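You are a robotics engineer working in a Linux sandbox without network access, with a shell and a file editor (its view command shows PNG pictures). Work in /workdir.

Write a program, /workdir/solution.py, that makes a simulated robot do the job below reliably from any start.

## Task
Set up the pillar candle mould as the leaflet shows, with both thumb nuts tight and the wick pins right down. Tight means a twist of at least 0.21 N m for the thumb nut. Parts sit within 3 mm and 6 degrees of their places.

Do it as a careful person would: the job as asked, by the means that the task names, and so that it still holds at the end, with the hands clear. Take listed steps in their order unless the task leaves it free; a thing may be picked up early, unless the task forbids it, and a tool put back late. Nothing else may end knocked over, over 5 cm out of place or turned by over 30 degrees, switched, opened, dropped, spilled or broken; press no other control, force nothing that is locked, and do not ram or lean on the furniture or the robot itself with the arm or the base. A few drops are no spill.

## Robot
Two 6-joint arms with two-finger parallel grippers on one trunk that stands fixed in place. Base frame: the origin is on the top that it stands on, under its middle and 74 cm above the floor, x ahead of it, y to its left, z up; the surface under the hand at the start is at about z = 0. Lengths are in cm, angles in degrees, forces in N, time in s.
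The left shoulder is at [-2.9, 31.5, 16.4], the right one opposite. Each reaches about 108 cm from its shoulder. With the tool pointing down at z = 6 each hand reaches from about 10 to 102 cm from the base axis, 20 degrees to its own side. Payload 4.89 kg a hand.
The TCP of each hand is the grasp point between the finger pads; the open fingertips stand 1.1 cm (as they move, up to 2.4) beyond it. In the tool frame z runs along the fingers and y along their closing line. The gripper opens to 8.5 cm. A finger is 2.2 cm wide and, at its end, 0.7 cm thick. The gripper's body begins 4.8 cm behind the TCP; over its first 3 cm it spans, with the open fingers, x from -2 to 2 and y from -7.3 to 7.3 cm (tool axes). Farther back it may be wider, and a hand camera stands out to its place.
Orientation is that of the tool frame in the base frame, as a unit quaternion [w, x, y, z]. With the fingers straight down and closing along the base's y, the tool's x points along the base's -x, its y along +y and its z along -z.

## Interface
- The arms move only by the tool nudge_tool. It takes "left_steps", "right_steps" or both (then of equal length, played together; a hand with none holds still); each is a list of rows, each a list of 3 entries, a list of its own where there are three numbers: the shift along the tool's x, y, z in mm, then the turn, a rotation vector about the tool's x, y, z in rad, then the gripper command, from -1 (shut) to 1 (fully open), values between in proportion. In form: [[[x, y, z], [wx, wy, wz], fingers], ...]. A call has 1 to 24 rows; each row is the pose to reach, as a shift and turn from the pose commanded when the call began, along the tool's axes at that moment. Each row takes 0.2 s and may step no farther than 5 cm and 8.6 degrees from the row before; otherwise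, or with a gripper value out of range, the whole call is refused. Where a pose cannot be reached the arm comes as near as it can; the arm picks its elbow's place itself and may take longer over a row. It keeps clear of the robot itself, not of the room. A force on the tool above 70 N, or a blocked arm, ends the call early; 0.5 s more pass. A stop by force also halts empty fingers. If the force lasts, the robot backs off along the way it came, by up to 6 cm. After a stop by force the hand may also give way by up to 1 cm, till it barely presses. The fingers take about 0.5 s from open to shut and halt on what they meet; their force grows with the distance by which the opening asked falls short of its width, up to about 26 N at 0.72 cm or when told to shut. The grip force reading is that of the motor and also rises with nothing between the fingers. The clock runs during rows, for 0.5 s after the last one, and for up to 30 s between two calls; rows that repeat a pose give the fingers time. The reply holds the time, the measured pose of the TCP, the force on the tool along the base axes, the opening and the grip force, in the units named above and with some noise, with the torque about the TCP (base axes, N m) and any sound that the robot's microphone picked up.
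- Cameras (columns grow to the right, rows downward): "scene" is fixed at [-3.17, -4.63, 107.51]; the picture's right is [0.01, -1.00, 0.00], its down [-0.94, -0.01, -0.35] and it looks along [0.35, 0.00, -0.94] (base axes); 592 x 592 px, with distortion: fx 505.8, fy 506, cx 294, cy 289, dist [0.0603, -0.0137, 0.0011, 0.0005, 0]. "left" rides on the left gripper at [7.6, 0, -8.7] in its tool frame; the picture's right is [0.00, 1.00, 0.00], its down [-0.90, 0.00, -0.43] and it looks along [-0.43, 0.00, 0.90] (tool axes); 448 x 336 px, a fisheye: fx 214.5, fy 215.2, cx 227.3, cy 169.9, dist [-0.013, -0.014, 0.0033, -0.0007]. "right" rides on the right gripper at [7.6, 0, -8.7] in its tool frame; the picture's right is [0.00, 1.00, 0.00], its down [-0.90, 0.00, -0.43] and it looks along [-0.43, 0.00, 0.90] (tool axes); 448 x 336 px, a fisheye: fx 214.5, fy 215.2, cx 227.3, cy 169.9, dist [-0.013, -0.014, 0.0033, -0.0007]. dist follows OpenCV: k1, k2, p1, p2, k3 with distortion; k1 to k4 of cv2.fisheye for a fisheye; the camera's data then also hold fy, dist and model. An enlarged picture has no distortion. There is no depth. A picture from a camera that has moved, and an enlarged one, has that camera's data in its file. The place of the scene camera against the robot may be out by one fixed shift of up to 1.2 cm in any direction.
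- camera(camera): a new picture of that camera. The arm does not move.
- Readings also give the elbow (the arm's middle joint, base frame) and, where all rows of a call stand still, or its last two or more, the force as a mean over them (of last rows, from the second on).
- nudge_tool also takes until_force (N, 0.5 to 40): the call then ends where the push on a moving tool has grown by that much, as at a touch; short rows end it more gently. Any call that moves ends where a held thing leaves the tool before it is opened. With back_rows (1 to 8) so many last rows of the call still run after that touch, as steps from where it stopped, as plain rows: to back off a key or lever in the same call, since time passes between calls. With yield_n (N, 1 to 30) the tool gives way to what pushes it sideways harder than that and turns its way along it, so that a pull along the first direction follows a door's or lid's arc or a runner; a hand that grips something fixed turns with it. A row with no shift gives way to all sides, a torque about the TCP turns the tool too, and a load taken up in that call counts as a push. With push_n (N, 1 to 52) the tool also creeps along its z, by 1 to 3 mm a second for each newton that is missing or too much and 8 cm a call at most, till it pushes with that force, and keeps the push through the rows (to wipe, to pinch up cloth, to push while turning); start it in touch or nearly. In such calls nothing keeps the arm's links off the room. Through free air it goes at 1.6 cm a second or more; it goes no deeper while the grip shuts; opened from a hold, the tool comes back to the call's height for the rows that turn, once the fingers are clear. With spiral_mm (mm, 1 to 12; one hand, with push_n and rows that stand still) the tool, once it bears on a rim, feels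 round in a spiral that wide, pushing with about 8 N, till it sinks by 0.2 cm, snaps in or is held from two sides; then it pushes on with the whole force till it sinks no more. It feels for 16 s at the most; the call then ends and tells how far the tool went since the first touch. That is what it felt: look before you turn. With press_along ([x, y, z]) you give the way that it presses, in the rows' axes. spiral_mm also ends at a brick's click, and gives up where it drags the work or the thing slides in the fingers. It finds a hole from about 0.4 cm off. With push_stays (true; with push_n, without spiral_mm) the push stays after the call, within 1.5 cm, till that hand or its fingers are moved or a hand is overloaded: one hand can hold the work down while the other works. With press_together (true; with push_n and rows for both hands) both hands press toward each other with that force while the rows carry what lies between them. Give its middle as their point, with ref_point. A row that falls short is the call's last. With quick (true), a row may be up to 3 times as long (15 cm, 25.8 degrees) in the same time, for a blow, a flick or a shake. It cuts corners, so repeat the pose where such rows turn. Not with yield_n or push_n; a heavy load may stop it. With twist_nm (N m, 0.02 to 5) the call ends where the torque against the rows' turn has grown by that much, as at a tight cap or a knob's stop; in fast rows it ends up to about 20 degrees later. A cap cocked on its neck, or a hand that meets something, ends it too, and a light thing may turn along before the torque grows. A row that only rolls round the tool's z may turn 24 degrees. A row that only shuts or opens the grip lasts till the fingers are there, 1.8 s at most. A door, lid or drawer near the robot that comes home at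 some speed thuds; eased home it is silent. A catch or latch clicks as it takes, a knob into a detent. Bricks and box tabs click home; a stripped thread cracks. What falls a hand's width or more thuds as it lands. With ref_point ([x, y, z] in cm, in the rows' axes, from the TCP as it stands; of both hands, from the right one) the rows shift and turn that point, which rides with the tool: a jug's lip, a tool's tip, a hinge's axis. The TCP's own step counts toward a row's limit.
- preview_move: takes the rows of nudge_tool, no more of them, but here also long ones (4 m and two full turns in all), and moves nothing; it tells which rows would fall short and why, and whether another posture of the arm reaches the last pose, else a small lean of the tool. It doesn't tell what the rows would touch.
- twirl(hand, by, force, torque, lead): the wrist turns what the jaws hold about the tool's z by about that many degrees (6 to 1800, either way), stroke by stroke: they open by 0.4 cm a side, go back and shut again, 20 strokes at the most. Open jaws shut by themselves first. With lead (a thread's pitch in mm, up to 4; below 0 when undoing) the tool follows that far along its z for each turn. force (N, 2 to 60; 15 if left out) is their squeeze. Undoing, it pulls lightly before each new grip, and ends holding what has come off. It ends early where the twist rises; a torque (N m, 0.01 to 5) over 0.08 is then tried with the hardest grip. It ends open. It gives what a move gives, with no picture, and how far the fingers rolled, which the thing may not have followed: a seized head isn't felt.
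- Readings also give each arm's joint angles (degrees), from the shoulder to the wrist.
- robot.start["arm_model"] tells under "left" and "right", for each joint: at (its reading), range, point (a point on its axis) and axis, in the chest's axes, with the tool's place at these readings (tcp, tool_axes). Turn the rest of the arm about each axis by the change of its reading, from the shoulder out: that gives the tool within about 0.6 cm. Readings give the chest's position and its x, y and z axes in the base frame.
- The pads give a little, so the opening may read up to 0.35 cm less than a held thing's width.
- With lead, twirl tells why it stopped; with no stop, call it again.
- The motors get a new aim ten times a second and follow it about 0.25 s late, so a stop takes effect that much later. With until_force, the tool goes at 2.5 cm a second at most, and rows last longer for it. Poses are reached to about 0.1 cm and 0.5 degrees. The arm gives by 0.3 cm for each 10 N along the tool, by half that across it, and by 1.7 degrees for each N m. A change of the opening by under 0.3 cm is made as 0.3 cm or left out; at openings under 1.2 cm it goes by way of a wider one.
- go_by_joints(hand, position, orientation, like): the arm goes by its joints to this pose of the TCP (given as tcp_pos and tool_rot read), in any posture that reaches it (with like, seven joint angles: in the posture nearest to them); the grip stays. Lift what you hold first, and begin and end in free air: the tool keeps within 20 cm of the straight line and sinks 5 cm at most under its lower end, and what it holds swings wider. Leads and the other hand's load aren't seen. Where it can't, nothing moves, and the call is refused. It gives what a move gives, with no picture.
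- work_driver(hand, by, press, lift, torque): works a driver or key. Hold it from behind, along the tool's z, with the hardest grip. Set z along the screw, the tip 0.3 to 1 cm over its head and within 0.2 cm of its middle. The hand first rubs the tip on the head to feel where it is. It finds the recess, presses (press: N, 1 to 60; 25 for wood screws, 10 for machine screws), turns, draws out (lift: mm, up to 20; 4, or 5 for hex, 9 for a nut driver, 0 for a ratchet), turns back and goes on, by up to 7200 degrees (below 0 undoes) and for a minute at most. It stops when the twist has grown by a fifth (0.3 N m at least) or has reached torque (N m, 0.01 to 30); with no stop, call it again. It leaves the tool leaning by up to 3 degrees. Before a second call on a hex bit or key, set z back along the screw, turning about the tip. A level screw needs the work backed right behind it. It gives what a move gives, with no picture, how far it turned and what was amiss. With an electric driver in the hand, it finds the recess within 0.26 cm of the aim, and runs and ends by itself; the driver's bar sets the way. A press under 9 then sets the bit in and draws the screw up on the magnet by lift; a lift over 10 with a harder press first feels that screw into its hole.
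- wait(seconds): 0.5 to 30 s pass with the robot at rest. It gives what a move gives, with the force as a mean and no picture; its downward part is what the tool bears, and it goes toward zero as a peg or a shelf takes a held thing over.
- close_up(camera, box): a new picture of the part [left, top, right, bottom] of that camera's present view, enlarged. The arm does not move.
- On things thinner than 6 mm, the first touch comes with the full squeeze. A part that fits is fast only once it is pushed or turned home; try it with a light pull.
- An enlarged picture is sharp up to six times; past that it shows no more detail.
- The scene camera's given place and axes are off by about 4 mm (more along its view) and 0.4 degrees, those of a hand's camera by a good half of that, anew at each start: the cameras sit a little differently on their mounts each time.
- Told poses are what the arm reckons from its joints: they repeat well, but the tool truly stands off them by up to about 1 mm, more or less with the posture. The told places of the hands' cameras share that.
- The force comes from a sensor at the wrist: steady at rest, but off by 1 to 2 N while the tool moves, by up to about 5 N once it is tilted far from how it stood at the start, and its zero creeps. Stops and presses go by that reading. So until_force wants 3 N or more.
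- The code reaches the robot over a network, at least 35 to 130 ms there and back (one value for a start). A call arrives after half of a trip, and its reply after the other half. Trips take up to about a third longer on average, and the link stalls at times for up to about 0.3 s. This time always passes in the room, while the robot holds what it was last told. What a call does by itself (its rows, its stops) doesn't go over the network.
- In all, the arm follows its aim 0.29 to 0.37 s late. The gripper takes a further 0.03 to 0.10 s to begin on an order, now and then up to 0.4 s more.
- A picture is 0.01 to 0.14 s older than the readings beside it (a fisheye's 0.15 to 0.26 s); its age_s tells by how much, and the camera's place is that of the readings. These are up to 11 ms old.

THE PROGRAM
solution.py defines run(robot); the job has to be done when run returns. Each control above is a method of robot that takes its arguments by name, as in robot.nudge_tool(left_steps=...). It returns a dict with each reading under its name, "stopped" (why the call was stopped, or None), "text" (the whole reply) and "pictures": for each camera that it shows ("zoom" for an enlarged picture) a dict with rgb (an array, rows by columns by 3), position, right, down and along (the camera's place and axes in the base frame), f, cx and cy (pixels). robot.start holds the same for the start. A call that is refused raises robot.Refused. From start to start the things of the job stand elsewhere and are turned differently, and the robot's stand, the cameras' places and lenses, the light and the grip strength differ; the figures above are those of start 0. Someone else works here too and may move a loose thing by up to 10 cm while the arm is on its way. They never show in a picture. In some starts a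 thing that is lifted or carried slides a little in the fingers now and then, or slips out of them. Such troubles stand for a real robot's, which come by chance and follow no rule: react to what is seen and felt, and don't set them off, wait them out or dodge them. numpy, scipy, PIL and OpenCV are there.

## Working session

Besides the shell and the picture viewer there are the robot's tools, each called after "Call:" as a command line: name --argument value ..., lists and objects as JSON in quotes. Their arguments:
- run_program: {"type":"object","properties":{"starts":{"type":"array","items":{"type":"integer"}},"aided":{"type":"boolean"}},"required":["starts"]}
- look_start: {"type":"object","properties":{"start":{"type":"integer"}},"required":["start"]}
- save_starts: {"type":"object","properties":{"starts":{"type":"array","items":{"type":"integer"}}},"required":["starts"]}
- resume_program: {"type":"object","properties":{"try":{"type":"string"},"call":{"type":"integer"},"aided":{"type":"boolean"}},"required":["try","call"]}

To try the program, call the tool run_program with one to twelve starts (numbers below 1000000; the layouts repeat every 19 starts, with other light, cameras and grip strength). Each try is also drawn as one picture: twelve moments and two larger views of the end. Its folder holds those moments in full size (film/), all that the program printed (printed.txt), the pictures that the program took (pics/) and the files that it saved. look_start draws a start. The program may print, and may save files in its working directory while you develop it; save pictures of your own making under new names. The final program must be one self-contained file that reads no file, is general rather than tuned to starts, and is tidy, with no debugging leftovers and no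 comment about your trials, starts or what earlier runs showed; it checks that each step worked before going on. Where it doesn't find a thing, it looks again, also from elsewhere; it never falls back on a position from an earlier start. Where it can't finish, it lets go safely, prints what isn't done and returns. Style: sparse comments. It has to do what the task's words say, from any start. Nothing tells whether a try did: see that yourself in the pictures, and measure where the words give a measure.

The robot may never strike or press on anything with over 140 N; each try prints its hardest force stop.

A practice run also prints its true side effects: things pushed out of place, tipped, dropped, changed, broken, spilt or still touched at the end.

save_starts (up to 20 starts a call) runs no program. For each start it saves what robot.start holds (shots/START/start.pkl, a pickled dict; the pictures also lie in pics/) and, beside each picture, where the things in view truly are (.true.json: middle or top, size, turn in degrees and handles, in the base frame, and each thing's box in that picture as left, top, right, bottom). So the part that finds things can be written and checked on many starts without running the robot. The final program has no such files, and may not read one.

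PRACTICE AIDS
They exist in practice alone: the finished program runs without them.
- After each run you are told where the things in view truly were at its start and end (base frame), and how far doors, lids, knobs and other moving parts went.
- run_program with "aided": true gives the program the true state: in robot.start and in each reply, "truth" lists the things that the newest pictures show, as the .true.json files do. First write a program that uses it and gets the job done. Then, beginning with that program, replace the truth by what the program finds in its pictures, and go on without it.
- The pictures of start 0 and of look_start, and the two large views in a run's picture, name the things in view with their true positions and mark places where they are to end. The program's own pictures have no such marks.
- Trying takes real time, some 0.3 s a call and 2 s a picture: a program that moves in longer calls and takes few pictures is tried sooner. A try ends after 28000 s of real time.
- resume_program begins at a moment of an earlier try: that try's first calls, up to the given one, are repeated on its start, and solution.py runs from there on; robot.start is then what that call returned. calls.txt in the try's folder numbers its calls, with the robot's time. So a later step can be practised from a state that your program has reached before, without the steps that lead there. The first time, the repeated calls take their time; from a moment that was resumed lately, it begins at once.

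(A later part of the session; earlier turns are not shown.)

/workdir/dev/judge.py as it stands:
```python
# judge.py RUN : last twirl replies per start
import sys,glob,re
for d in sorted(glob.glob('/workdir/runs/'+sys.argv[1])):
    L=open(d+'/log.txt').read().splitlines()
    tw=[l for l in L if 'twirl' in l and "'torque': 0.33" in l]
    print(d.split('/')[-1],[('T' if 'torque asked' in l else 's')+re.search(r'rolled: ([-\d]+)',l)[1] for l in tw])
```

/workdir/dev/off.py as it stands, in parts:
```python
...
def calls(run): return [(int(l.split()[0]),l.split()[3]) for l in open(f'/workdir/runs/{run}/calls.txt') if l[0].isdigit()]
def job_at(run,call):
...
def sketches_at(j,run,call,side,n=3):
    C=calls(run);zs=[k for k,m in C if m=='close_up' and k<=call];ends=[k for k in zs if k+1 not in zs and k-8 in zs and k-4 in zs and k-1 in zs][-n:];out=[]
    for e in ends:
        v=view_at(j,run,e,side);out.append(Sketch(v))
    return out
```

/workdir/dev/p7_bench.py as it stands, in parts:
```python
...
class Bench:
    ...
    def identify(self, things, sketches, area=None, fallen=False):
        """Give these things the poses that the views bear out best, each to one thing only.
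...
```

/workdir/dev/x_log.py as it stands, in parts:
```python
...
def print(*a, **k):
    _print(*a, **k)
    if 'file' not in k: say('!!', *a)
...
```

Call:
run_program --starts '[141,142,143,144,145,146,147,148,149,153,155,158]'

```text
start 141: the program ran to its end; ended at 1601 s after 1108 calls; force stops 0; side effects: none; picture: runs/022_start141/film.png
truly, at the start (base frame, cm): mould base middle [26.1, -7.4, 6.2], turned 165.0 degrees; round seal middle [27.3, 11.9, 2.3], turned -149.0 degrees; round mould tube middle [13.6, 26.6, 4.3], turned 29.0 degrees; wick pin middle [26.7, -44.9, 7.2], turned -90.0 degrees; hexagonal seal middle [24.5, 33.5, 1.9], turned 167.0 degrees; hexagonal mould tube middle [29.5, 23.5, 5.7], turned -24.0 degrees; wick pin middle [32.7, -44.9, 7.2], turned -90.0 degrees; square seal middle [38.1, 9.7, 2.3], turned -112.0 degrees; square mould tube middle [35.8, 31.9, 5.7], turned -33.0 degrees; wick pin middle [38.7, -44.9, 7.2], turned -90.0 degrees; clamp bar middle [30.8, -29.5, 3.0], turned 0.0 degrees; thumb nut middle [23.8, -37.5, 2.2], turned 90.0 degrees; thumb nut middle [33.8, -37.5, 2.2], turned 90.0 degrees; mould leaflet middle [57.5, -7.9, 13.3], turned -90.0 degrees; napkin middle [30.9, -61.8, 1.6], its own corners [[28.5, -66.1, 0.1], [23.0, -60.7, 0.4], [26.8, -50.6, 2.8], [40.5, -68.1, 0.1]], 34% lying open; clamp board middle [30.8, -37.5, 2.5], turned -90.0 degrees
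truly, at the end (base frame, cm): mould base middle [26.1, -7.7, 6.2], turned 166.0 degrees; round seal middle [32.5, -9.2, 2.1], turned -173.0 degrees; round mould tube middle [32.5, -9.3, 5.9], turned -36.0 degrees; wick pin middle [19.7, -6.0, 7.1], turned -28.0 degrees; hexagonal seal middle [26.1, -7.7, 2.1], turned 166.0 degrees; hexagonal mould tube middle [26.1, -7.7, 5.9], turned -74.0 degrees; wick pin middle [26.1, -7.6, 7.1], turned -5.0 degrees; square seal middle [19.7, -6.1, 2.1], turned -103.0 degrees; square mould tube middle [19.7, -6.1, 5.9], turned -14.0 degrees; wick pin middle [32.5, -9.3, 7.1], turned -22.0 degrees; clamp bar middle [26.1, -7.6, 10.6], turned -14.0 degrees; thumb nut middle [37.3, -10.4, 11.8], turned 17.0 degrees; thumb nut middle [14.8, -4.9, 11.8], turned 64.0 degrees; clamp board middle [30.8, -37.5, 2.5], turned -90.0 degrees; purple t-shirt middle [59.5, 32.5, 3.9], its own corners (two of the hem, then the upper outer ends) [[51.4, 33.0, 0.6], [59.0, 34.8, 0.5], [61.1, 22.7, 0.5], [53.4, 39.8, 0.7]], the middle of its top edge [68.6, 27.3, 0.5], 17% lying open; laundry basket middle [58.6, 31.5, 4.5], turned -90.0 degrees
placing the thumb nut: the thumb nut is not in the hand
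placing the thumb nut: the thumb nut isn't where it was
The mould is set up.

start 142: the program ran to its end; ended at 1460 s after 966 calls; force stops 0; side effects: none; picture: runs/022_start142/film.png
truly, at the start (base frame, cm): mould base middle [24.6, 0.0, 6.2], turned -143.0 degrees; round seal middle [18.0, 32.1, 2.3], turned 109.0 degrees; round mould tube middle [19.0, 37.3, 5.7], turned 80.0 degrees; wick pin middle [26.7, -34.9, 7.2], turned -90.0 degrees; hexagonal seal middle [31.2, 27.5, 2.3], turned -138.0 degrees; hexagonal mould tube middle [30.8, 36.5, 5.7], turned -90.0 degrees; wick pin middle [32.7, -34.9, 7.2], turned -90.0 degrees; square seal middle [39.8, 20.9, 2.3], turned -13.0 degrees; square mould tube middle [37.6, 42.0, 5.7], turned -107.0 degrees; wick pin middle [38.7, -34.9, 7.2], turned -90.0 degrees; clamp bar middle [30.8, -19.5, 3.0], turned 0.0 degrees; thumb nut middle [21.3, -30.2, 2.2], turned -46.0 degrees; thumb nut middle [33.8, -27.5, 2.2], turned 90.0 degrees; mould leaflet middle [56.9, -3.7, 13.3], turned -92.0 degrees; napkin middle [30.8, -51.8, 1.6], its own corners [[28.5, -56.1, 0.1], [23.0, -50.7, 0.4], [26.8, -40.6, 2.8], [40.5, -58.1, 0.1]], 34% lying open; clamp board middle [30.8, -27.5, 2.5], turned -90.0 degrees
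truly, at the end (base frame, cm): mould base middle [24.5, -0.2, 6.2], turned -143.0 degrees; round seal middle [29.8, 3.8, 2.1], turned 85.0 degrees; round mould tube middle [29.7, 3.8, 5.9], turned 112.0 degrees; wick pin middle [24.5, -0.1, 7.1], turned 18.0 degrees; hexagonal seal middle [24.5, -0.2, 2.1], turned 157.0 degrees; hexagonal mould tube middle [24.5, -0.2, 5.9], turned -143.0 degrees; wick pin middle [29.8, 3.8, 7.1], turned -29.0 degrees; square seal middle [19.3, -4.2, 2.1], turned 37.0 degrees; square mould tube middle [19.3, -4.2, 5.9], turned 127.0 degrees; wick pin middle [19.2, -4.1, 7.1], turned -28.0 degrees; clamp bar middle [24.5, -0.1, 10.6], turned 37.0 degrees; thumb nut middle [15.3, -7.2, 11.8], turned -82.0 degrees; thumb nut middle [33.8, 6.8, 11.8], turned 125.0 degrees; napkin middle [30.8, -51.8, 1.6], its own corners [[28.5, -56.1, 0.1], [23.0, -50.7, 0.4], [26.8, -40.6, 2.8], [40.5, -58.1, 0.1]], 34% lying open; purple t-shirt middle [59.4, 42.5, 3.9], its own corners (two of the hem, then the upper outer ends) [[51.4, 43.0, 0.6], [59.0, 44.8, 0.5], [61.1, 32.7, 0.5], [53.4, 49.8, 0.7]], the middle of its top edge [68.6, 37.3, 0.5], 17% lying open; laundry basket middle [58.6, 41.5, 4.5], turned -90.0 degrees
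The mould is set up.

start 143: the program ran to its end; ended at 1672 s after 1168 calls; force stops 0; side effects: none; picture: runs/022_start143/film.png
truly, at the start (base frame, cm): mould base middle [30.3, 2.8, 6.2], turned -159.0 degrees; round seal middle [18.3, 34.5, 2.3], turned -170.0 degrees; round mould tube middle [14.4, 23.7, 4.3], turned 57.0 degrees; wick pin middle [25.6, -28.3, 7.2], turned -93.0 degrees; hexagonal seal middle [35.2, 22.9, 2.1], turned 172.0 degrees; hexagonal mould tube middle [38.6, 36.0, 5.7], turned -97.0 degrees; wick pin middle [31.6, -28.7, 7.2], turned -93.0 degrees; square seal middle [42.1, 29.5, 2.3], turned -94.0 degrees; square mould tube middle [32.8, 54.8, 2.2], turned 166.0 degrees; wick pin middle [37.6, -29.0, 7.2], turned -93.0 degrees; clamp bar middle [30.5, -13.1, 3.0], turned -3.0 degrees; thumb nut middle [23.1, -20.7, 2.2], turned 87.0 degrees; thumb nut middle [33.1, -21.3, 2.2], turned 87.0 degrees; mould leaflet middle [56.9, 3.6, 13.3], turned -88.0 degrees; napkin middle [30.8, -46.8, 1.6], its own corners [[28.5, -51.1, 0.1], [23.0, -45.7, 0.4], [26.9, -35.3, 2.9], [40.5, -53.1, 0.1]], 34% lying open; clamp board middle [30.1, -21.1, 2.5], turned -93.0 degrees
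truly, at the end (base frame, cm): mould base middle [30.3, 2.5, 6.2], turned -159.0 degrees; round seal middle [36.5, 4.8, 2.1], turned 148.0 degrees; round mould tube middle [36.5, 4.8, 5.9], turned 64.0 degrees; wick pin middle [30.3, 2.5, 7.1], turned -24.0 degrees; hexagonal seal middle [30.4, 2.5, 2.1], turned -159.0 degrees; hexagonal mould tube middle [30.4, 2.4, 5.9], turned -160.0 degrees; wick pin middle [36.5, 4.8, 7.1], turned -55.0 degrees; square seal middle [24.2, 0.1, 2.1], turned -159.0 degrees; square mould tube middle [24.1, 0.1, 5.9], turned -159.0 degrees; wick pin middle [24.2, 0.2, 7.1], turned -61.0 degrees; clamp bar middle [30.4, 2.5, 10.6], turned 21.0 degrees; thumb nut middle [19.5, -1.6, 11.8], turned 112.0 degrees; thumb nut middle [41.2, 6.6, 11.8], turned 139.0 degrees; napkin middle [30.8, -46.8, 1.6], its own corners [[28.5, -51.1, 0.1], [23.0, -45.7, 0.4], [26.9, -35.3, 2.9], [40.5, -53.1, 0.1]], 34% lying open; purple t-shirt middle [59.4, 47.5, 3.9], its own corners (two of the hem, then the upper outer ends) [[51.4, 48.0, 0.6], [59.0, 49.8, 0.5], [61.1, 37.7, 0.5], [53.4, 54.8, 0.7]], the middle of its top edge [68.6, 42.3, 0.5], 17% lying open; laundry basket middle [58.6, 46.5, 4.5], turned -90.0 degrees
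placing the square tube: the square tube isn't where it was
The mould is set up.

start 144: the program ran to its end; ended at 1668 s after 1010 calls; force stops 0; side effects: none; picture: runs/022_start144/film.png
truly, at the start (base frame, cm): mould base middle [32.2, -2.3, 6.2], turned -96.0 degrees; round seal middle [22.1, 18.8, 2.3], turned -84.0 degrees; round mould tube middle [18.1, 30.7, 4.3], turned 15.0 degrees; wick pin middle [31.7, -39.9, 7.2], turned -90.0 degrees; hexagonal seal middle [34.7, 17.4, 2.3], turned -62.0 degrees; hexagonal mould tube middle [36.2, 25.4, 5.7], turned 63.0 degrees; wick pin middle [37.7, -39.9, 7.2], turned -90.0 degrees; square seal middle [42.0, 12.7, 2.0], turned 83.0 degrees; square mould tube middle [46.8, 26.9, 5.7], turned -126.0 degrees; wick pin middle [43.7, -39.9, 7.2], turned -90.0 degrees; clamp bar middle [35.8, -24.5, 3.0], turned 0.0 degrees; thumb nut middle [27.3, -33.3, 2.2], turned 123.0 degrees; thumb nut middle [38.8, -32.5, 2.2], turned 90.0 degrees; mould leaflet middle [62.0, -7.7, 13.3], turned -91.0 degrees; napkin middle [35.9, -56.8, 1.6], its own corners [[33.5, -61.1, 0.1], [28.0, -55.7, 0.4], [31.8, -45.6, 2.8], [45.5, -63.1, 0.1]], 34% lying open; tube board middle [35.8, 25.5, 0.7], turned -90.0 degrees
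truly, at the end (base frame, cm): mould base middle [31.7, -2.3, 6.2], turned -96.0 degrees; round seal middle [32.5, 4.3, 2.1], turned -139.0 degrees; round mould tube middle [32.5, 4.3, 5.9], turned 10.0 degrees; wick pin middle [31.7, -2.3, 7.1], turned -15.0 degrees; hexagonal seal middle [31.8, -2.3, 2.1], turned -37.0 degrees; hexagonal mould tube middle [31.8, -2.3, 5.9], turned 23.0 degrees; wick pin middle [31.0, -8.8, 7.1], turned -41.0 degrees; square seal middle [31.0, -8.9, 2.1], turned 84.0 degrees; square mould tube middle [31.0, -8.8, 5.9], turned 174.0 degrees; wick pin middle [32.5, 4.3, 7.1], turned -33.0 degrees; clamp bar middle [31.7, -2.2, 10.6], turned 84.0 degrees; thumb nut middle [33.0, 9.2, 11.8], turned 79.0 degrees; thumb nut middle [30.4, -13.8, 11.8], turned 142.0 degrees; clamp board middle [35.8, -32.5, 2.5], turned -90.0 degrees; purple t-shirt middle [64.5, 37.5, 3.9], its own corners (two of the hem, then the upper outer ends) [[56.4, 38.0, 0.6], [64.0, 39.8, 0.5], [66.1, 27.7, 0.5], [58.4, 44.8, 0.7]], the middle of its top edge [73.6, 32.3, 0.5], 17% lying open; napkin middle [35.9, -56.8, 1.6], its own corners [[33.5, -61.1, 0.1], [28.0, -55.7, 0.4], [31.8, -45.6, 2.8], [45.5, -63.1, 0.1]], 34% lying open
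placing the round seal: the round tube isn't where it was
The mould is set up.

start 145: the program ran to its end; ended at 1502 s after 1086 calls; force stops 0; side effects: none; picture: runs/022_start145/film.png
truly, at the start (base frame, cm): mould base middle [35.4, 1.5, 6.2], turned 154.0 degrees; round seal middle [17.4, 27.4, 0.9], turned -37.0 degrees; round mould tube middle [23.3, 39.4, 5.7], turned 173.0 degrees; wick pin middle [31.3, -32.8, 7.2], turned -87.0 degrees; hexagonal seal middle [38.3, 21.8, 2.3], turned 77.0 degrees; hexagonal mould tube middle [34.6, 35.6, 5.7], turned -123.0 degrees; wick pin middle [37.3, -32.5, 7.2], turned -87.0 degrees; square seal middle [46.1, 28.6, 2.3], turned 26.0 degrees; square mould tube middle [47.5, 49.1, 2.2], turned 113.0 degrees; wick pin middle [43.3, -32.1, 7.2], turned -87.0 degrees; clamp bar middle [34.5, -17.2, 3.0], turned 3.0 degrees; thumb nut middle [28.0, -25.6, 2.2], turned 93.0 degrees; thumb nut middle [37.9, -25.0, 2.2], turned 93.0 degrees; mould leaflet middle [62.0, 4.2, 13.3], turned -90.0 degrees; napkin middle [35.8, -51.8, 1.6], its own corners [[33.5, -56.1, 0.1], [28.0, -50.7, 0.4], [31.9, -40.3, 2.9], [45.5, -58.1, 0.1]], 34% lying open; clamp board middle [35.0, -25.2, 2.5], turned -87.0 degrees
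truly, at the end (base frame, cm): mould base middle [35.3, 1.3, 6.2], turned 154.0 degrees; round seal middle [41.2, -1.6, 2.1], turned -163.0 degrees; round mould tube middle [41.2, -1.6, 5.9], turned 90.0 degrees; wick pin middle [35.3, 1.3, 7.1], turned -31.0 degrees; hexagonal seal middle [35.3, 1.3, 2.1], turned 34.0 degrees; hexagonal mould tube middle [35.3, 1.3, 5.9], turned -147.0 degrees; wick pin middle [41.2, -1.6, 7.1], turned -46.0 degrees; square seal middle [29.4, 4.2, 2.1], turned -26.0 degrees; square mould tube middle [29.4, 4.2, 5.9], turned 154.0 degrees; wick pin middle [29.4, 4.3, 7.1], turned -31.0 degrees; clamp bar middle [35.3, 1.4, 10.6], turned -26.0 degrees; thumb nut middle [24.9, 6.4, 11.8], turned 155.0 degrees; thumb nut middle [45.7, -3.8, 11.8], turned 127.0 degrees; napkin middle [35.8, -51.8, 1.6], its own corners [[33.5, -56.1, 0.1], [28.0, -50.7, 0.4], [31.9, -40.3, 2.9], [45.5, -58.1, 0.1]], 34% lying open; purple t-shirt middle [64.4, 42.5, 3.9], its own corners (two of the hem, then the upper outer ends) [[56.4, 43.0, 0.6], [64.0, 44.8, 0.5], [66.1, 32.7, 0.5], [58.4, 49.8, 0.7]], the middle of its top edge [73.6, 37.3, 0.5], 17% lying open; clamp board middle [35.0, -25.2, 2.5], turned -87.0 degrees
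The mould is set up.

start 146: the simulator could not run this start; take another

start 147: the program ran to its end; ended at 1852 s after 1250 calls; force stops 0; side effects: none; picture: runs/022_start147/film.png
truly, at the start (base frame, cm): mould base middle [31.0, -4.1, 6.2], turned -167.0 degrees; round seal middle [19.7, 20.4, 1.6], turned -101.0 degrees; round mould tube middle [16.6, 29.9, 2.5], turned -89.0 degrees; wick pin middle [30.4, -36.2, 7.2], turned -89.0 degrees; hexagonal seal middle [47.7, 28.3, 2.3], turned -88.0 degrees; hexagonal mould tube middle [32.4, 20.7, 5.7], turned 141.0 degrees; wick pin middle [36.4, -36.1, 7.2], turned -89.0 degrees; square seal middle [42.0, 21.3, 2.3], turned 102.0 degrees; square mould tube middle [35.3, 44.4, 2.2], turned 159.0 degrees; wick pin middle [42.4, -36.1, 7.2], turned -89.0 degrees; clamp bar middle [34.3, -20.7, 3.0], turned 1.0 degrees; thumb nut middle [27.4, -28.8, 2.2], turned 91.0 degrees; thumb nut middle [37.4, -28.7, 2.2], turned 91.0 degrees; mould leaflet middle [61.7, -4.0, 13.3], turned -88.0 degrees; napkin middle [35.9, -56.8, 1.6], its own corners [[33.5, -61.1, 0.1], [28.0, -55.7, 0.4], [31.9, -45.3, 2.9], [45.5, -63.1, 0.1]], 34% lying open; clamp board middle [34.4, -28.7, 2.5], turned -89.0 degrees
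truly, at the end (base frame, cm): mould base middle [32.3, -3.2, 6.2], turned -171.0 degrees; round seal middle [38.8, -2.1, 2.1], turned 169.0 degrees; round mould tube middle [38.8, -2.1, 5.9], turned -65.0 degrees; wick pin middle [38.8, -2.1, 7.1], turned -35.0 degrees; hexagonal seal middle [32.4, -3.2, 2.1], turned -171.0 degrees; hexagonal mould tube middle [32.3, -3.2, 5.9], turned 129.0 degrees; wick pin middle [32.3, -3.2, 7.1], turned -37.0 degrees; square seal middle [25.8, -4.2, 2.1], turned 99.0 degrees; square mould tube middle [25.8, -4.2, 5.9], turned -171.0 degrees; wick pin middle [25.8, -4.2, 7.1], turned -27.0 degrees; clamp bar middle [32.3, -3.1, 10.6], turned 9.0 degrees; thumb nut middle [20.9, -4.9, 11.8], turned 123.0 degrees; thumb nut middle [43.8, -1.4, 11.8], turned 128.0 degrees; clamp board middle [34.4, -28.7, 2.5], turned -89.0 degrees; purple t-shirt middle [64.5, 37.5, 3.9], its own corners (two of the hem, then the upper outer ends) [[56.4, 38.0, 0.6], [64.0, 39.8, 0.5], [66.1, 27.7, 0.5], [58.4, 44.8, 0.7]], the middle of its top edge [73.6, 32.3, 0.5], 17% lying open; napkin middle [35.9, -56.8, 1.6], its own corners [[33.5, -61.1, 0.1], [28.0, -55.7, 0.4], [31.9, -45.3, 2.9], [45.5, -63.1, 0.1]], 34% lying open
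placing the hexagonal seal: the hexagonal seal isn't where it was
placing the thumb nut: the thumb nut is not in the hand
tightening the thumb nuts: the mould base isn't where it was
The mould is set up.

start 148: the program ran to its end; ended at 1535 s after 1087 calls; force stops 0; side effects: none; picture: runs/022_start148/film.png
truly, at the start (base frame, cm): mould base middle [37.0, -4.0, 6.2], turned 116.0 degrees; round seal middle [25.8, 24.6, 2.3], turned -149.0 degrees; round mould tube middle [16.1, 31.1, 2.5], turned -72.0 degrees; wick pin middle [30.4, -39.6, 7.2], turned -90.0 degrees; hexagonal seal middle [37.6, 16.4, 2.3], turned 28.0 degrees; hexagonal mould tube middle [35.7, 30.7, 5.7], turned -89.0 degrees; wick pin middle [36.4, -39.6, 7.2], turned -90.0 degrees; square seal middle [45.8, 36.1, 2.3], turned -13.0 degrees; square mould tube middle [42.2, 28.6, 5.7], turned -1.0 degrees; wick pin middle [42.4, -39.6, 7.2], turned -90.0 degrees; clamp bar middle [34.6, -24.1, 3.0], turned 0.0 degrees; thumb nut middle [27.5, -32.1, 2.2], turned 90.0 degrees; thumb nut middle [37.5, -32.2, 2.2], turned 90.0 degrees; napkin middle [35.9, -56.8, 1.6], its own corners [[33.5, -61.1, 0.1], [28.0, -55.7, 0.4], [31.9, -45.3, 2.9], [45.5, -63.1, 0.1]], 34% lying open; mould leaflet middle [62.8, -2.6, 13.3], turned -90.0 degrees; clamp board middle [34.5, -32.1, 2.5], turned -90.0 degrees
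truly, at the end (base frame, cm): mould base middle [36.7, -4.1, 6.2], turned 115.0 degrees; round seal middle [39.5, -10.1, 2.1], turned -164.0 degrees; round mould tube middle [39.5, -10.1, 5.9], turned -147.0 degrees; wick pin middle [39.6, -10.0, 7.1], turned -39.0 degrees; hexagonal seal middle [36.7, -4.1, 2.1], turned -5.0 degrees; hexagonal mould tube middle [36.7, -4.2, 5.9], turned 175.0 degrees; wick pin middle [33.9, 1.8, 7.1], turned -31.0 degrees; square seal middle [33.9, 1.8, 2.1], turned -64.0 degrees; square mould tube middle [33.9, 1.8, 5.9], turned -64.0 degrees; wick pin middle [36.7, -4.1, 7.1], turned -40.0 degrees; clamp bar middle [36.7, -4.1, 10.6], turned 116.0 degrees; thumb nut middle [31.7, 6.3, 11.8], turned 123.0 degrees; thumb nut middle [41.7, -14.6, 11.8], turned 114.0 degrees; clamp board middle [34.5, -32.1, 2.5], turned -90.0 degrees; purple t-shirt middle [64.5, 37.5, 3.9], its own corners (two of the hem, then the upper outer ends) [[56.4, 38.0, 0.6], [64.0, 39.8, 0.5], [66.1, 27.7, 0.5], [58.4, 44.8, 0.7]], the middle of its top edge [73.6, 32.3, 0.5], 17% lying open; napkin middle [35.9, -56.8, 1.6], its own corners [[33.5, -61.1, 0.1], [28.0, -55.7, 0.4], [31.9, -45.3, 2.9], [45.5, -63.1, 0.1]], 34% lying open
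placing the round tube: the round tube isn't where it was
tightening the thumb nuts: the thumb nut isn't on its stud
The mould is set up.

start 149: the program ran to its end; ended at 1502 s after 1091 calls; force stops 0; side effects: none; picture: runs/022_start149/film.png
truly, at the start (base frame, cm): mould base middle [25.2, 1.9, 6.2], turned 3.0 degrees; round seal middle [16.3, 31.6, 2.1], turned 56.0 degrees; wick pin middle [26.7, -29.9, 7.2], turned -90.0 degrees; hexagonal seal middle [38.9, 22.4, 1.9], turned 41.0 degrees; hexagonal mould tube middle [30.2, 47.4, 5.7], turned -2.0 degrees; wick pin middle [32.7, -29.9, 7.2], turned -90.0 degrees; square seal middle [39.8, 29.5, 2.3], turned -90.0 degrees; square mould tube middle [27.9, 26.0, 5.7], turned 95.0 degrees; wick pin middle [38.7, -29.9, 7.2], turned -90.0 degrees; clamp bar middle [30.8, -14.5, 3.0], turned 0.0 degrees; thumb nut middle [22.1, -26.3, 2.2], turned 69.0 degrees; thumb nut middle [33.8, -22.5, 2.2], turned 90.0 degrees; mould leaflet middle [57.9, 4.6, 13.3], turned -88.0 degrees; napkin middle [30.8, -46.8, 1.6], its own corners [[28.5, -51.1, 0.1], [23.0, -45.7, 0.4], [26.8, -35.6, 2.8], [40.5, -53.1, 0.1]], 34% lying open; clamp board middle [30.8, -22.5, 2.5], turned -90.0 degrees
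truly, at the end (base frame, cm): mould base middle [25.2, 1.7, 6.2], turned 3.0 degrees; round seal middle [18.7, 1.3, 2.1], turned 75.0 degrees; round mould tube middle [18.7, 1.3, 5.9], turned 71.0 degrees; wick pin middle [25.2, 1.7, 7.1], turned -3.0 degrees; hexagonal seal middle [25.2, 1.6, 2.1], turned 3.0 degrees; hexagonal mould tube middle [25.2, 1.6, 5.9], turned -57.0 degrees; wick pin middle [18.6, 1.3, 7.1], turned -57.0 degrees; square seal middle [31.8, 2.0, 2.1], turned 93.0 degrees; square mould tube middle [31.8, 2.0, 5.9], turned 93.0 degrees; wick pin middle [31.8, 2.1, 7.1], turned -45.0 degrees; clamp bar middle [25.2, 1.7, 10.6], turned 3.0 degrees; thumb nut middle [36.8, 2.3, 11.8], turned -22.0 degrees; thumb nut middle [13.6, 1.0, 11.8], turned 150.0 degrees; napkin middle [30.8, -46.8, 1.6], its own corners [[28.5, -51.1, 0.1], [23.0, -45.7, 0.4], [26.8, -35.6, 2.8], [40.5, -53.1, 0.1]], 34% lying open; purple t-shirt middle [59.4, 47.5, 3.9], its own corners (two of the hem, then the upper outer ends) [[51.4, 48.0, 0.6], [59.0, 49.8, 0.5], [61.1, 37.7, 0.5], [53.4, 54.8, 0.7]], the middle of its top edge [68.6, 42.3, 0.5], 17% lying open; laundry basket middle [58.6, 46.5, 4.5], turned -90.0 degrees
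placing the thumb nut: the thumb nut is not in the hand
The mould is set up.

start 153: the simulator could not run this start; take another

start 155: the program ran to its end; ended at 1506 s after 1046 calls; force stops 0; side effects: none; picture: runs/022_start155/film.png
truly, at the start (base frame, cm): mould base middle [25.0, -1.1, 6.2], turned -166.0 degrees; round seal middle [15.1, 24.5, 2.1], turned 80.0 degrees; round mould tube middle [22.1, 38.9, 5.7], turned -108.0 degrees; wick pin middle [26.5, -32.3, 7.2], turned -87.0 degrees; hexagonal seal middle [29.4, 31.2, 2.3], turned 162.0 degrees; hexagonal mould tube middle [31.6, 41.0, 5.7], turned -80.0 degrees; wick pin middle [32.5, -32.0, 7.2], turned -87.0 degrees; square seal middle [40.8, 23.3, 2.3], turned 85.0 degrees; square mould tube middle [38.0, 30.9, 5.7], turned 28.0 degrees; wick pin middle [38.5, -31.7, 7.2], turned -87.0 degrees; clamp bar middle [29.8, -16.6, 3.0], turned 3.0 degrees; thumb nut middle [23.2, -25.0, 2.2], turned 93.0 degrees; thumb nut middle [33.2, -24.5, 2.2], turned 93.0 degrees; mould leaflet middle [57.3, 2.7, 13.3], turned -87.0 degrees; napkin middle [30.8, -51.8, 1.6], its own corners [[28.5, -56.1, 0.1], [23.0, -50.7, 0.4], [26.9, -40.3, 2.9], [40.5, -58.1, 0.1]], 34% lying open; clamp board middle [30.2, -24.6, 2.5], turned -87.0 degrees
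truly, at the end (base frame, cm): mould base middle [25.0, -1.2, 6.2], turned -166.0 degrees; round seal middle [31.5, 0.3, 2.1], turned 12.0 degrees; round mould tube middle [31.4, 0.3, 5.9], turned -110.0 degrees; wick pin middle [18.6, -2.8, 7.1], turned 11.0 degrees; hexagonal seal middle [25.1, -1.3, 2.1], turned 73.0 degrees; hexagonal mould tube middle [25.1, -1.2, 5.9], turned -167.0 degrees; wick pin middle [31.4, 0.3, 7.1], turned -39.0 degrees; square seal middle [18.6, -2.8, 2.1], turned -166.0 degrees; square mould tube middle [18.6, -2.9, 5.9], turned 14.0 degrees; wick pin middle [25.0, -1.3, 7.1], turned -38.0 degrees; clamp bar middle [25.0, -1.2, 10.6], turned 13.0 degrees; thumb nut middle [36.3, 1.5, 11.8], turned -109.0 degrees; thumb nut middle [13.7, -4.0, 11.8], turned 166.0 degrees; napkin middle [30.8, -51.8, 1.6], its own corners [[28.5, -56.1, 0.1], [23.0, -50.7, 0.4], [26.9, -40.3, 2.9], [40.5, -58.1, 0.1]], 34% lying open; purple t-shirt middle [59.4, 42.5, 3.9], its own corners (two of the hem, then the upper outer ends) [[51.4, 43.0, 0.6], [59.0, 44.8, 0.5], [61.1, 32.7, 0.5], [53.4, 49.8, 0.7]], the middle of its top edge [68.6, 37.3, 0.5], 17% lying open; laundry basket middle [58.6, 41.5, 4.5], turned -90.0 degrees
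placing the round seal: no room round the round seal
placing the thumb nut: the thumb nut isn't where it was
The mould is set up.

start 158: the simulator could not run this start; take another
```

```bash
cd /workdir; ls -d runs/022_*; for s in 146 153 158; do ls runs/022_start$s 2>/dev/null | wc -l; tail -3 runs/022_start$s/log.txt 2>/dev/null | cut -c1-200; done; python3 dev/judge.py '022_*'; tw(){ grep -n 'twirl\|!!\|== tight\|== runn' runs/$1/log.txt | sed -n '/== runn/,$p' | sed "s/'hand': //; s/'lead.*} ->//; s/| fingers//; s/stopped: [a-z ,]*//; s/the twist at the wrist rose to the //" | cut -d: -f2- | cut -c1-190; }; tw 021_start132; tw 021_start138
```

```text
runs/022_start141
runs/022_start142
runs/022_start143
runs/022_start144
runs/022_start145
runs/022_start146
runs/022_start147
runs/022_start148
runs/022_start149
runs/022_start153
runs/022_start155
runs/022_start158
5
[58 54s]   identify leaflet (61.50,-7.28,0.00) y-3 t0.0 q=0.84 
[58 54s]   identify basket (63.81,36.47,0.00) y-0 t0.0 q=0.69 
[58 54s]   identify tube board (34.42,23.75,0.00) y3 t0.0 q=0.64 
5
[64 52s]   identify leaflet (57.33,1.14,0.00) y-2 t0.0 q=0.74 
[64 52s]   identify basket (58.65,41.90,0.00) y0 t0.0 q=0.62 
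[64 52s]   identify tube board (30.67,30.46,0.00) y-180 t0.0 q=0.75 
5
[58 52s]   identify leaflet (62.49,9.12,0.00) y-0 t0.0 q=0.81 
[58 52s]   identify basket (63.81,51.33,0.00) y0 t0.0 q=0.74 
[58 52s]   identify tube board (35.82,40.43,0.00) y0 t0.0 q=0.66 
022_start141 ['T178', 'T400', 'T168']
022_start142 ['T228', 'T335', 'T331']
022_start143 ['s176', 'T12', 's690', 'T172', 'T0']
022_start144 ['s447', 's761', 'T33', 's378', 'T183', 'T0']
022_start145 ['T172', 'T0', 'T0']
022_start146 []
022_start147 ['T206', 'T0', 's443', 's567', 'T29']
022_start148 ['T177', 'T35', 'T27', 'T0']
022_start149 ['T200', 'T144', 'T5']
022_start153 []
022_start155 ['T186', 'T199', 'T30']
022_start158 []
[658 611s] == running a thumb nut down real 1078 cpu 92
[671 689s]     twirl {'right', 'by': 1080.0, 'torque': 0.15,    rolled: 1060.0 strokes: 7  [22.73, 3.35, 14.14] [0.5, 0.4, 0.0] 4.13
[672 752s]     twirl {'right', 'by': 1080.0, 'torque': 0.15,    rolled: 900.0 strokes: 6  [22.76, 3.34, 13.99] [0.8, 0.4, -0.5] 4.13
[677 755s] == tightening the thumb nuts real 1365 cpu 93
[690 835s]     twirl {'right', 'by': 891.0, 'torque': 0.15,    rolled: 891.0 strokes: 7  [45.91, 4.87, 14.12] [0.5, 0.0, -0.8] 4.13
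[691 899s]     twirl {'right', 'by': 891.0, 'torque': 0.15,    rolled: 891.0 strokes: 7  [45.89, 4.77, 13.81] [0.7, 0.3, -0.2] 4.13
[692 937s]     twirl {'right', 'by': 891.0, 'torque': 0.15,  torque asked for  rolled: 395.0 strokes: 5 [45.92, 4.81, 13.69] [0.5, 0.3, -0.4] 4.03
[699 940s] == tightening the thumb nuts real 1805 cpu 94
[712 981s]     twirl {'right', 'by': 891.0, 'torque': 0.33,  torque asked for  rolled: 188.0 strokes: 4 [22.71, 3.29, 13.78] [0.2, 0.4, -1.1] 4.13
[719 984s] == tightening the thumb nuts real 1912 cpu 94
[732 1079s]     twirl {'right', 'by': 891.0, 'torque': 0.33,  torque asked for  rolled: 527.0 strokes: 10 [45.9, 4.8, 13.68] [0.4, 0.6, -0.3] 4.13
[739 1082s] == tightening the thumb nuts real 2167 cpu 95
[752 1109s]     twirl {'right', 'by': 891.0, 'torque': 0.33,  torque asked for  rolled: 0.0 strokes: 2 [22.82, 3.33, 13.83] [0.6, 0.2, -0.1] 4.13
[976 1316s] !! The mould is set up.
[924 812s] == running a thumb nut down real 1346 cpu 126
[937 887s]     twirl {'right', 'by': 1080.0, 'torque': 0.15,    rolled: 1050.0 strokes: 7  [29.3, -11.52, 14.02] [0.2, -0.5, 0.4] 4.12
[938 950s]     twirl {'right', 'by': 1080.0, 'torque': 0.15,    rolled: 900.0 strokes: 6  [29.21, -11.57, 13.73] [0.0, -0.6, -0.4] 4.12
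[945 952s] == tightening the thumb nuts real 1654 cpu 127
[959 1031s]     twirl {'right', 'by': 891.0, 'torque': 0.15,    rolled: 891.0 strokes: 7  [27.33, 11.56, 14.02] [-0.4, 0.2, -0.4] 4.12
[960 1086s]     twirl {'right', 'by': 891.0, 'torque': 0.15,    rolled: 890.0 strokes: 6  [27.28, 11.55, 13.84] [-0.3, 0.1, -0.4] 4.12
[961 1130s]     twirl {'right', 'by': 891.0, 'torque': 0.15,  torque asked for  rolled: 409.0 strokes: 5 [27.25, 11.54, 13.63] [0.0, -0.5, -0.1] 4.04
[968 1133s] == tightening the thumb nuts real 2141 cpu 127
[981 1178s]     twirl {'right', 'by': 891.0, 'torque': 0.33,  torque asked for  rolled: 179.0 strokes: 5 [29.21, -11.57, 13.76] [0.0, -0.5, 0.0] 4.16
[986 1181s] == tightening the thumb nuts real 2267 cpu 128
[999 1209s]     twirl {'right', 'by': 891.0, 'torque': 0.33,  torque asked for  rolled: 56.0 strokes: 2 [27.28, 11.6, 13.69] [0.6, -0.2, -0.2] 4.16
[1006 1212s] == tightening the thumb nuts real 2336 cpu 128
[1019 1286s]     twirl {'right', 'by': 891.0, 'torque': 0.33,    rolled: 690.0 strokes: 8  [29.07, -11.61, 13.62] [0.1, 0.0, -0.4] 4.04
[1020 1314s]     twirl {'right', 'by': 891.0, 'torque': 0.33,  it turns too hard, or the strokes slip, at about 0.32 N m  rolled: 62.0 strokes: 3 0.32 N m  [28.97, -11.63, 13.48] [0.1, 0.1, 
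[1040 1378s]     twirl {'right', 'by': 891.0, 'torque': 0.33,  it turns too hard, or the strokes slip, at about 0.32 N m  rolled: 339.0 strokes: 6 0.32 N m  [29.03, -11.63, 13.7] [0.0, -0.4,
[1060 1404s]     twirl {'right', 'by': 891.0, 'torque': 0.33,  torque asked for  rolled: 0.0 strokes: 2 [29.0, -11.63, 13.79] [0.2, -0.2, -0.1] 4.12
[1315 1597s] !! The mould is set up.
```

```bash
cd /workdir; for f in runs/01[5-9]*/log.txt runs/02*/log.txt; do x=$(grep -o 'slip, at about [0-9.]* N m |' $f | awk '{printf $4" "}'); [ -n "$x" ] && echo -n "$(dirname $f | sed 's/.*start//'): $x; "; done; echo; ls -la runs/022_start146; cat runs/022_start146/printed.txt | tail -3; free -m; cat /sys/fs/cgroup/memory.max /sys/fs/cgroup/memory.peak /sys/fs/cgroup/memory.events 2>/dev/null; dmesg 2>/dev/null | tail -5
```

```text
100: 0.29 ; 131: 0.29 ; 138: 0.32 0.32 ; 143: 0.30 ; 
total 124
drwxr-xr-x  4 agent agent  4096 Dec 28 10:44 .
drwxr-xr-x 95 agent agent  4096 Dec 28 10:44 ..
drwxr-xr-x  2 agent agent  4096 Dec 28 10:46 .link
-rw-r--r--  1 agent agent   460 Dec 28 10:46 log.txt
drwxr-xr-x  2 agent agent  4096 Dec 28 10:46 pics
-rw-r--r--  1 agent agent     0 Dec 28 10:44 printed.txt
-rw-r--r--  1 agent agent 98315 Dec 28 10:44 solution.py
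-rw-r--r--  1 agent agent   574 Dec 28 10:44 state0.pkl
               total        used        free      shared  buff/cache   available
Mem:            3984         425        3176          13         678        3559
Swap:              0           0           0
```

```bash
cd /workdir; tw(){ grep -n 'twirl\|!!\|watch' runs/$1/log.txt | sed -n '/twirl/,$p' | grep -v 'wick pin' | sed "s/'hand': //; s/'lead.*} ->//; s/| fingers//; s/stopped: [a-z ,]*//; s/the twist at the wrist rose to the //; s/  */ /g" | cut -d: -f2- | cut -c1-175; }; tw 022_start147 | sed -n '20,44p'; echo; tw 022_start148 | grep -B7 -A8 "on its stud"
```

```text
[944 1349s] #118 watch thumb nut (42.25,-1.61,10.95) y27 t0.0 q=0.60 mv [0.02 0.03] 
[948 1356s] #119 watch thumb nut (42.27,-1.63,10.99) y27 t0.0 q=0.69 mv [0.04 0.06] 
[950 1369s] twirl {'right', 'by': 891.0, 'torque': 0.33, torque asked for rolled: 0.0 strokes: 2 [42.22, -1.68, 13.78] [0.9, -0.3, -0.9] 4.16
[956 1373s] #120 watch mould base (30.91,-4.16,0.03) y13 t0.0 q=0.84 mv [0.1 0.03] 
[957 1373s] #121 watch thumb nut (42.26,-1.61,10.94) y27 t0.2 q=0.63 mv [0.11 2.75] 
[961 1379s] #122 watch thumb nut (19.63,-6.79,10.99) y41 t0.0 q=0.69 mv [0.12 0.09] 
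[964 1382s] #123 watch thumb nut (19.64,-6.79,10.94) y41 t0.0 q=0.68 mv [0.05 0.04] 
[968 1388s] #124 watch thumb nut (19.63,-6.79,10.95) y41 t0.0 q=0.70 mv [0.02 0.04] 
[970 1446s] twirl {'right', 'by': 891.0, 'torque': 0.33, the grip shut on nothing rolled: 443.0 strokes: 6 [19.72, -7.07, 13.31] [0.3, -0.3, -1.3] 0.0
[976 1450s] #125 watch mould base (30.83,-3.92,-0.02) y12 t0.0 q=0.05 mv [0.25 0.4 ] 
[976 1450s] !! tightening the thumb nuts: the mould base isn't where it was
[1020 1521s] #126 watch thumb nut (20.81,-4.84,11.06) y49 t0.0 q=0.61 mv [ 0.08 12.68] 
[1023 1530s] #127 watch thumb nut (20.84,-4.85,10.99) y51 t0.0 q=0.69 mv [0.08 1.54] 
[1027 1536s] #128 watch thumb nut (20.88,-4.80,10.95) y51 t0.1 q=0.71 mv [0.08 0.06] 
[1029 1600s] twirl {'right', 'by': 891.0, 'torque': 0.33, rolled: 567.0 strokes: 8 [20.86, -4.89, 13.63] [0.6, -0.6, -1.2] 4.12
[1030 1614s] twirl {'right', 'by': 891.0, 'torque': 0.33, torque asked for rolled: 29.0 strokes: 2 [20.89, -4.91, 13.48] [0.6, 0.0, -1.6] 4.12
[1036 1618s] #129 watch mould base (32.27,-3.21,0.03) y9 t0.0 q=0.76 mv [0.12 0.09] 
[1037 1618s] #130 watch thumb nut (20.82,-4.92,10.99) y47 t0.2 q=0.70 mv [ 0.04 10.84] 
[1071 1653s] #135 watch mould base (32.26,-3.14,0.05) y9 t0.0 q=0.85 mv [0.09 0.01] 
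[1073 1653s] #136 watch clamp bar (32.21,-3.10,10.17) y9 t0.1 q=0.66 mv [0.1 0.14] 
[1080 1658s] #138 watch mould base (32.28,-3.12,0.02) y9 t0.0 q=0.84 mv [0.03 0.02] 
[1082 1658s] #139 watch clamp bar (32.23,-3.09,10.17) y9 t0.1 q=0.66 mv [0.07 0.17] 
[1096 1680s] #141 watch mould base (32.25,-3.10,0.04) y8 t0.0 q=0.82 mv [0.05 0.02] 
[1100 1680s] #142 watch clamp bar (32.22,-3.08,10.24) y9 t0.1 q=0.63 mv [0.03 0.15] 
[1141 1728s] #148 watch mould base (32.27,-3.16,0.06) y9 t0.0 q=0.84 mv [0.09 0.07] 

[785 1129s] #99 watch thumb nut (41.75,-14.58,11.06) y38 t0.2 q=0.56 mv [ 0.03 13.01] 
[789 1134s] #100 watch thumb nut (31.88,6.40,11.01) y46 t0.0 q=0.71 mv [0.08 0.2 ] 
[792 1137s] #101 watch thumb nut (31.88,6.40,11.03) y46 t0.0 q=0.71 mv [0.02 0.03] 
[796 1144s] #102 watch thumb nut (31.88,6.38,11.01) y46 t0.0 q=0.78 mv [0.02 0.13] 
[798 1179s] twirl {'right', 'by': 891.0, 'torque': 0.33, torque asked for rolled: 177.0 strokes: 5 [31.78, 6.34, 13.74] [-0.4, 0.4, 0.4] 4.12
[804 1183s] #103 watch mould base (36.81,-4.10,0.05) y-64 t0.0 q=0.68 mv [0.05 0.27] 
[805 1183s] #104 watch thumb nut (31.72,6.37,11.19) y40 t0.3 q=0.39 mv [0.16 6.27] 
[805 1183s] !! tightening the thumb nuts: the thumb nut isn't on its stud
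[811 1190s] #105 watch thumb nut (31.77,6.36,11.04) y-60 t0.1 q=0.63 mv [0.6 4.52] 
[815 1194s] #106 watch thumb nut (31.80,6.37,10.98) y60 t0.0 q=0.70 mv [0.07 4.58] 
[818 1197s] #107 watch thumb nut (31.81,6.41,10.95) y60 t0.0 q=0.73 mv [0.05 0.1 ] 
[822 1205s] #108 watch thumb nut (31.82,6.40,10.93) y60 t0.0 q=0.76 mv [0.02 0.16] 
[824 1221s] twirl {'right', 'by': 891.0, 'torque': 0.33, torque asked for rolled: 35.0 strokes: 2 [31.74, 6.38, 13.68] [0.4, -0.5, 0.1] 4.07
[830 1224s] #109 watch mould base (36.77,-4.09,0.02) y-64 t0.0 q=0.77 mv [0.04 0.02] 
[831 1224s] #110 watch thumb nut (31.78,6.38,10.95) y-69 t0.2 q=0.73 mv [0.07 4.91] 
[835 1231s] #111 watch thumb nut (41.79,-14.56,11.01) y9 t0.0 q=0.62 mv [0.03 0.71] 
```

```bash
cd /workdir/dev; cat > t_mem.py <<'EOF'
import resource,tracemalloc
from off import *
rss=lambda:resource.getrusage(resource.RUSAGE_SELF).ru_maxrss//1024
print('import',rss())
run='022_start143'
j=job_at(run,0);print('job',rss())
for a in j.arms: a.mount=a.mount
C=calls(run);n=[k for k,m in C if m=='close_up' and k<=100];print(n[-1])
tracemalloc.start()
sk=sketches_at(j,run,88,'left',5);print('sketches',len(sk),rss(),[x//2**20 for x in tracemalloc.get_traced_memory()],sk[0].view.rgb.shape)
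for t in [j.base,*j.props[:3],*j.parts[:6]]:
    tracemalloc.reset_peak();t0=time.time();j.identify([t],sk);print(t.name,t.pose is not None,rss(),[x//2**20 for x in tracemalloc.get_traced_memory()],f'{time.time()-t0:.0f}s')
EOF
timeout 500 python3 -u t_mem.py
```

```text
import 80
job 90
97
sketches 5 370 [158, 264] (1066, 1196, 3)
mould base True 372 [158, 175] 16s
leaflet True 372 [158, 161] 5s
basket True 372 [158, 161] 4s
tube board True 372 [158, 162] 6s
round seal True 373 [158, 168] 1s
hexagonal seal True 373 [159, 179] 1s
square seal True 373 [159, 179] 1s
round tube True 374 [159, 179] 3s
hexagonal tube True 374 [159, 179] 10s
square tube True 374 [159, 179] 10s
```

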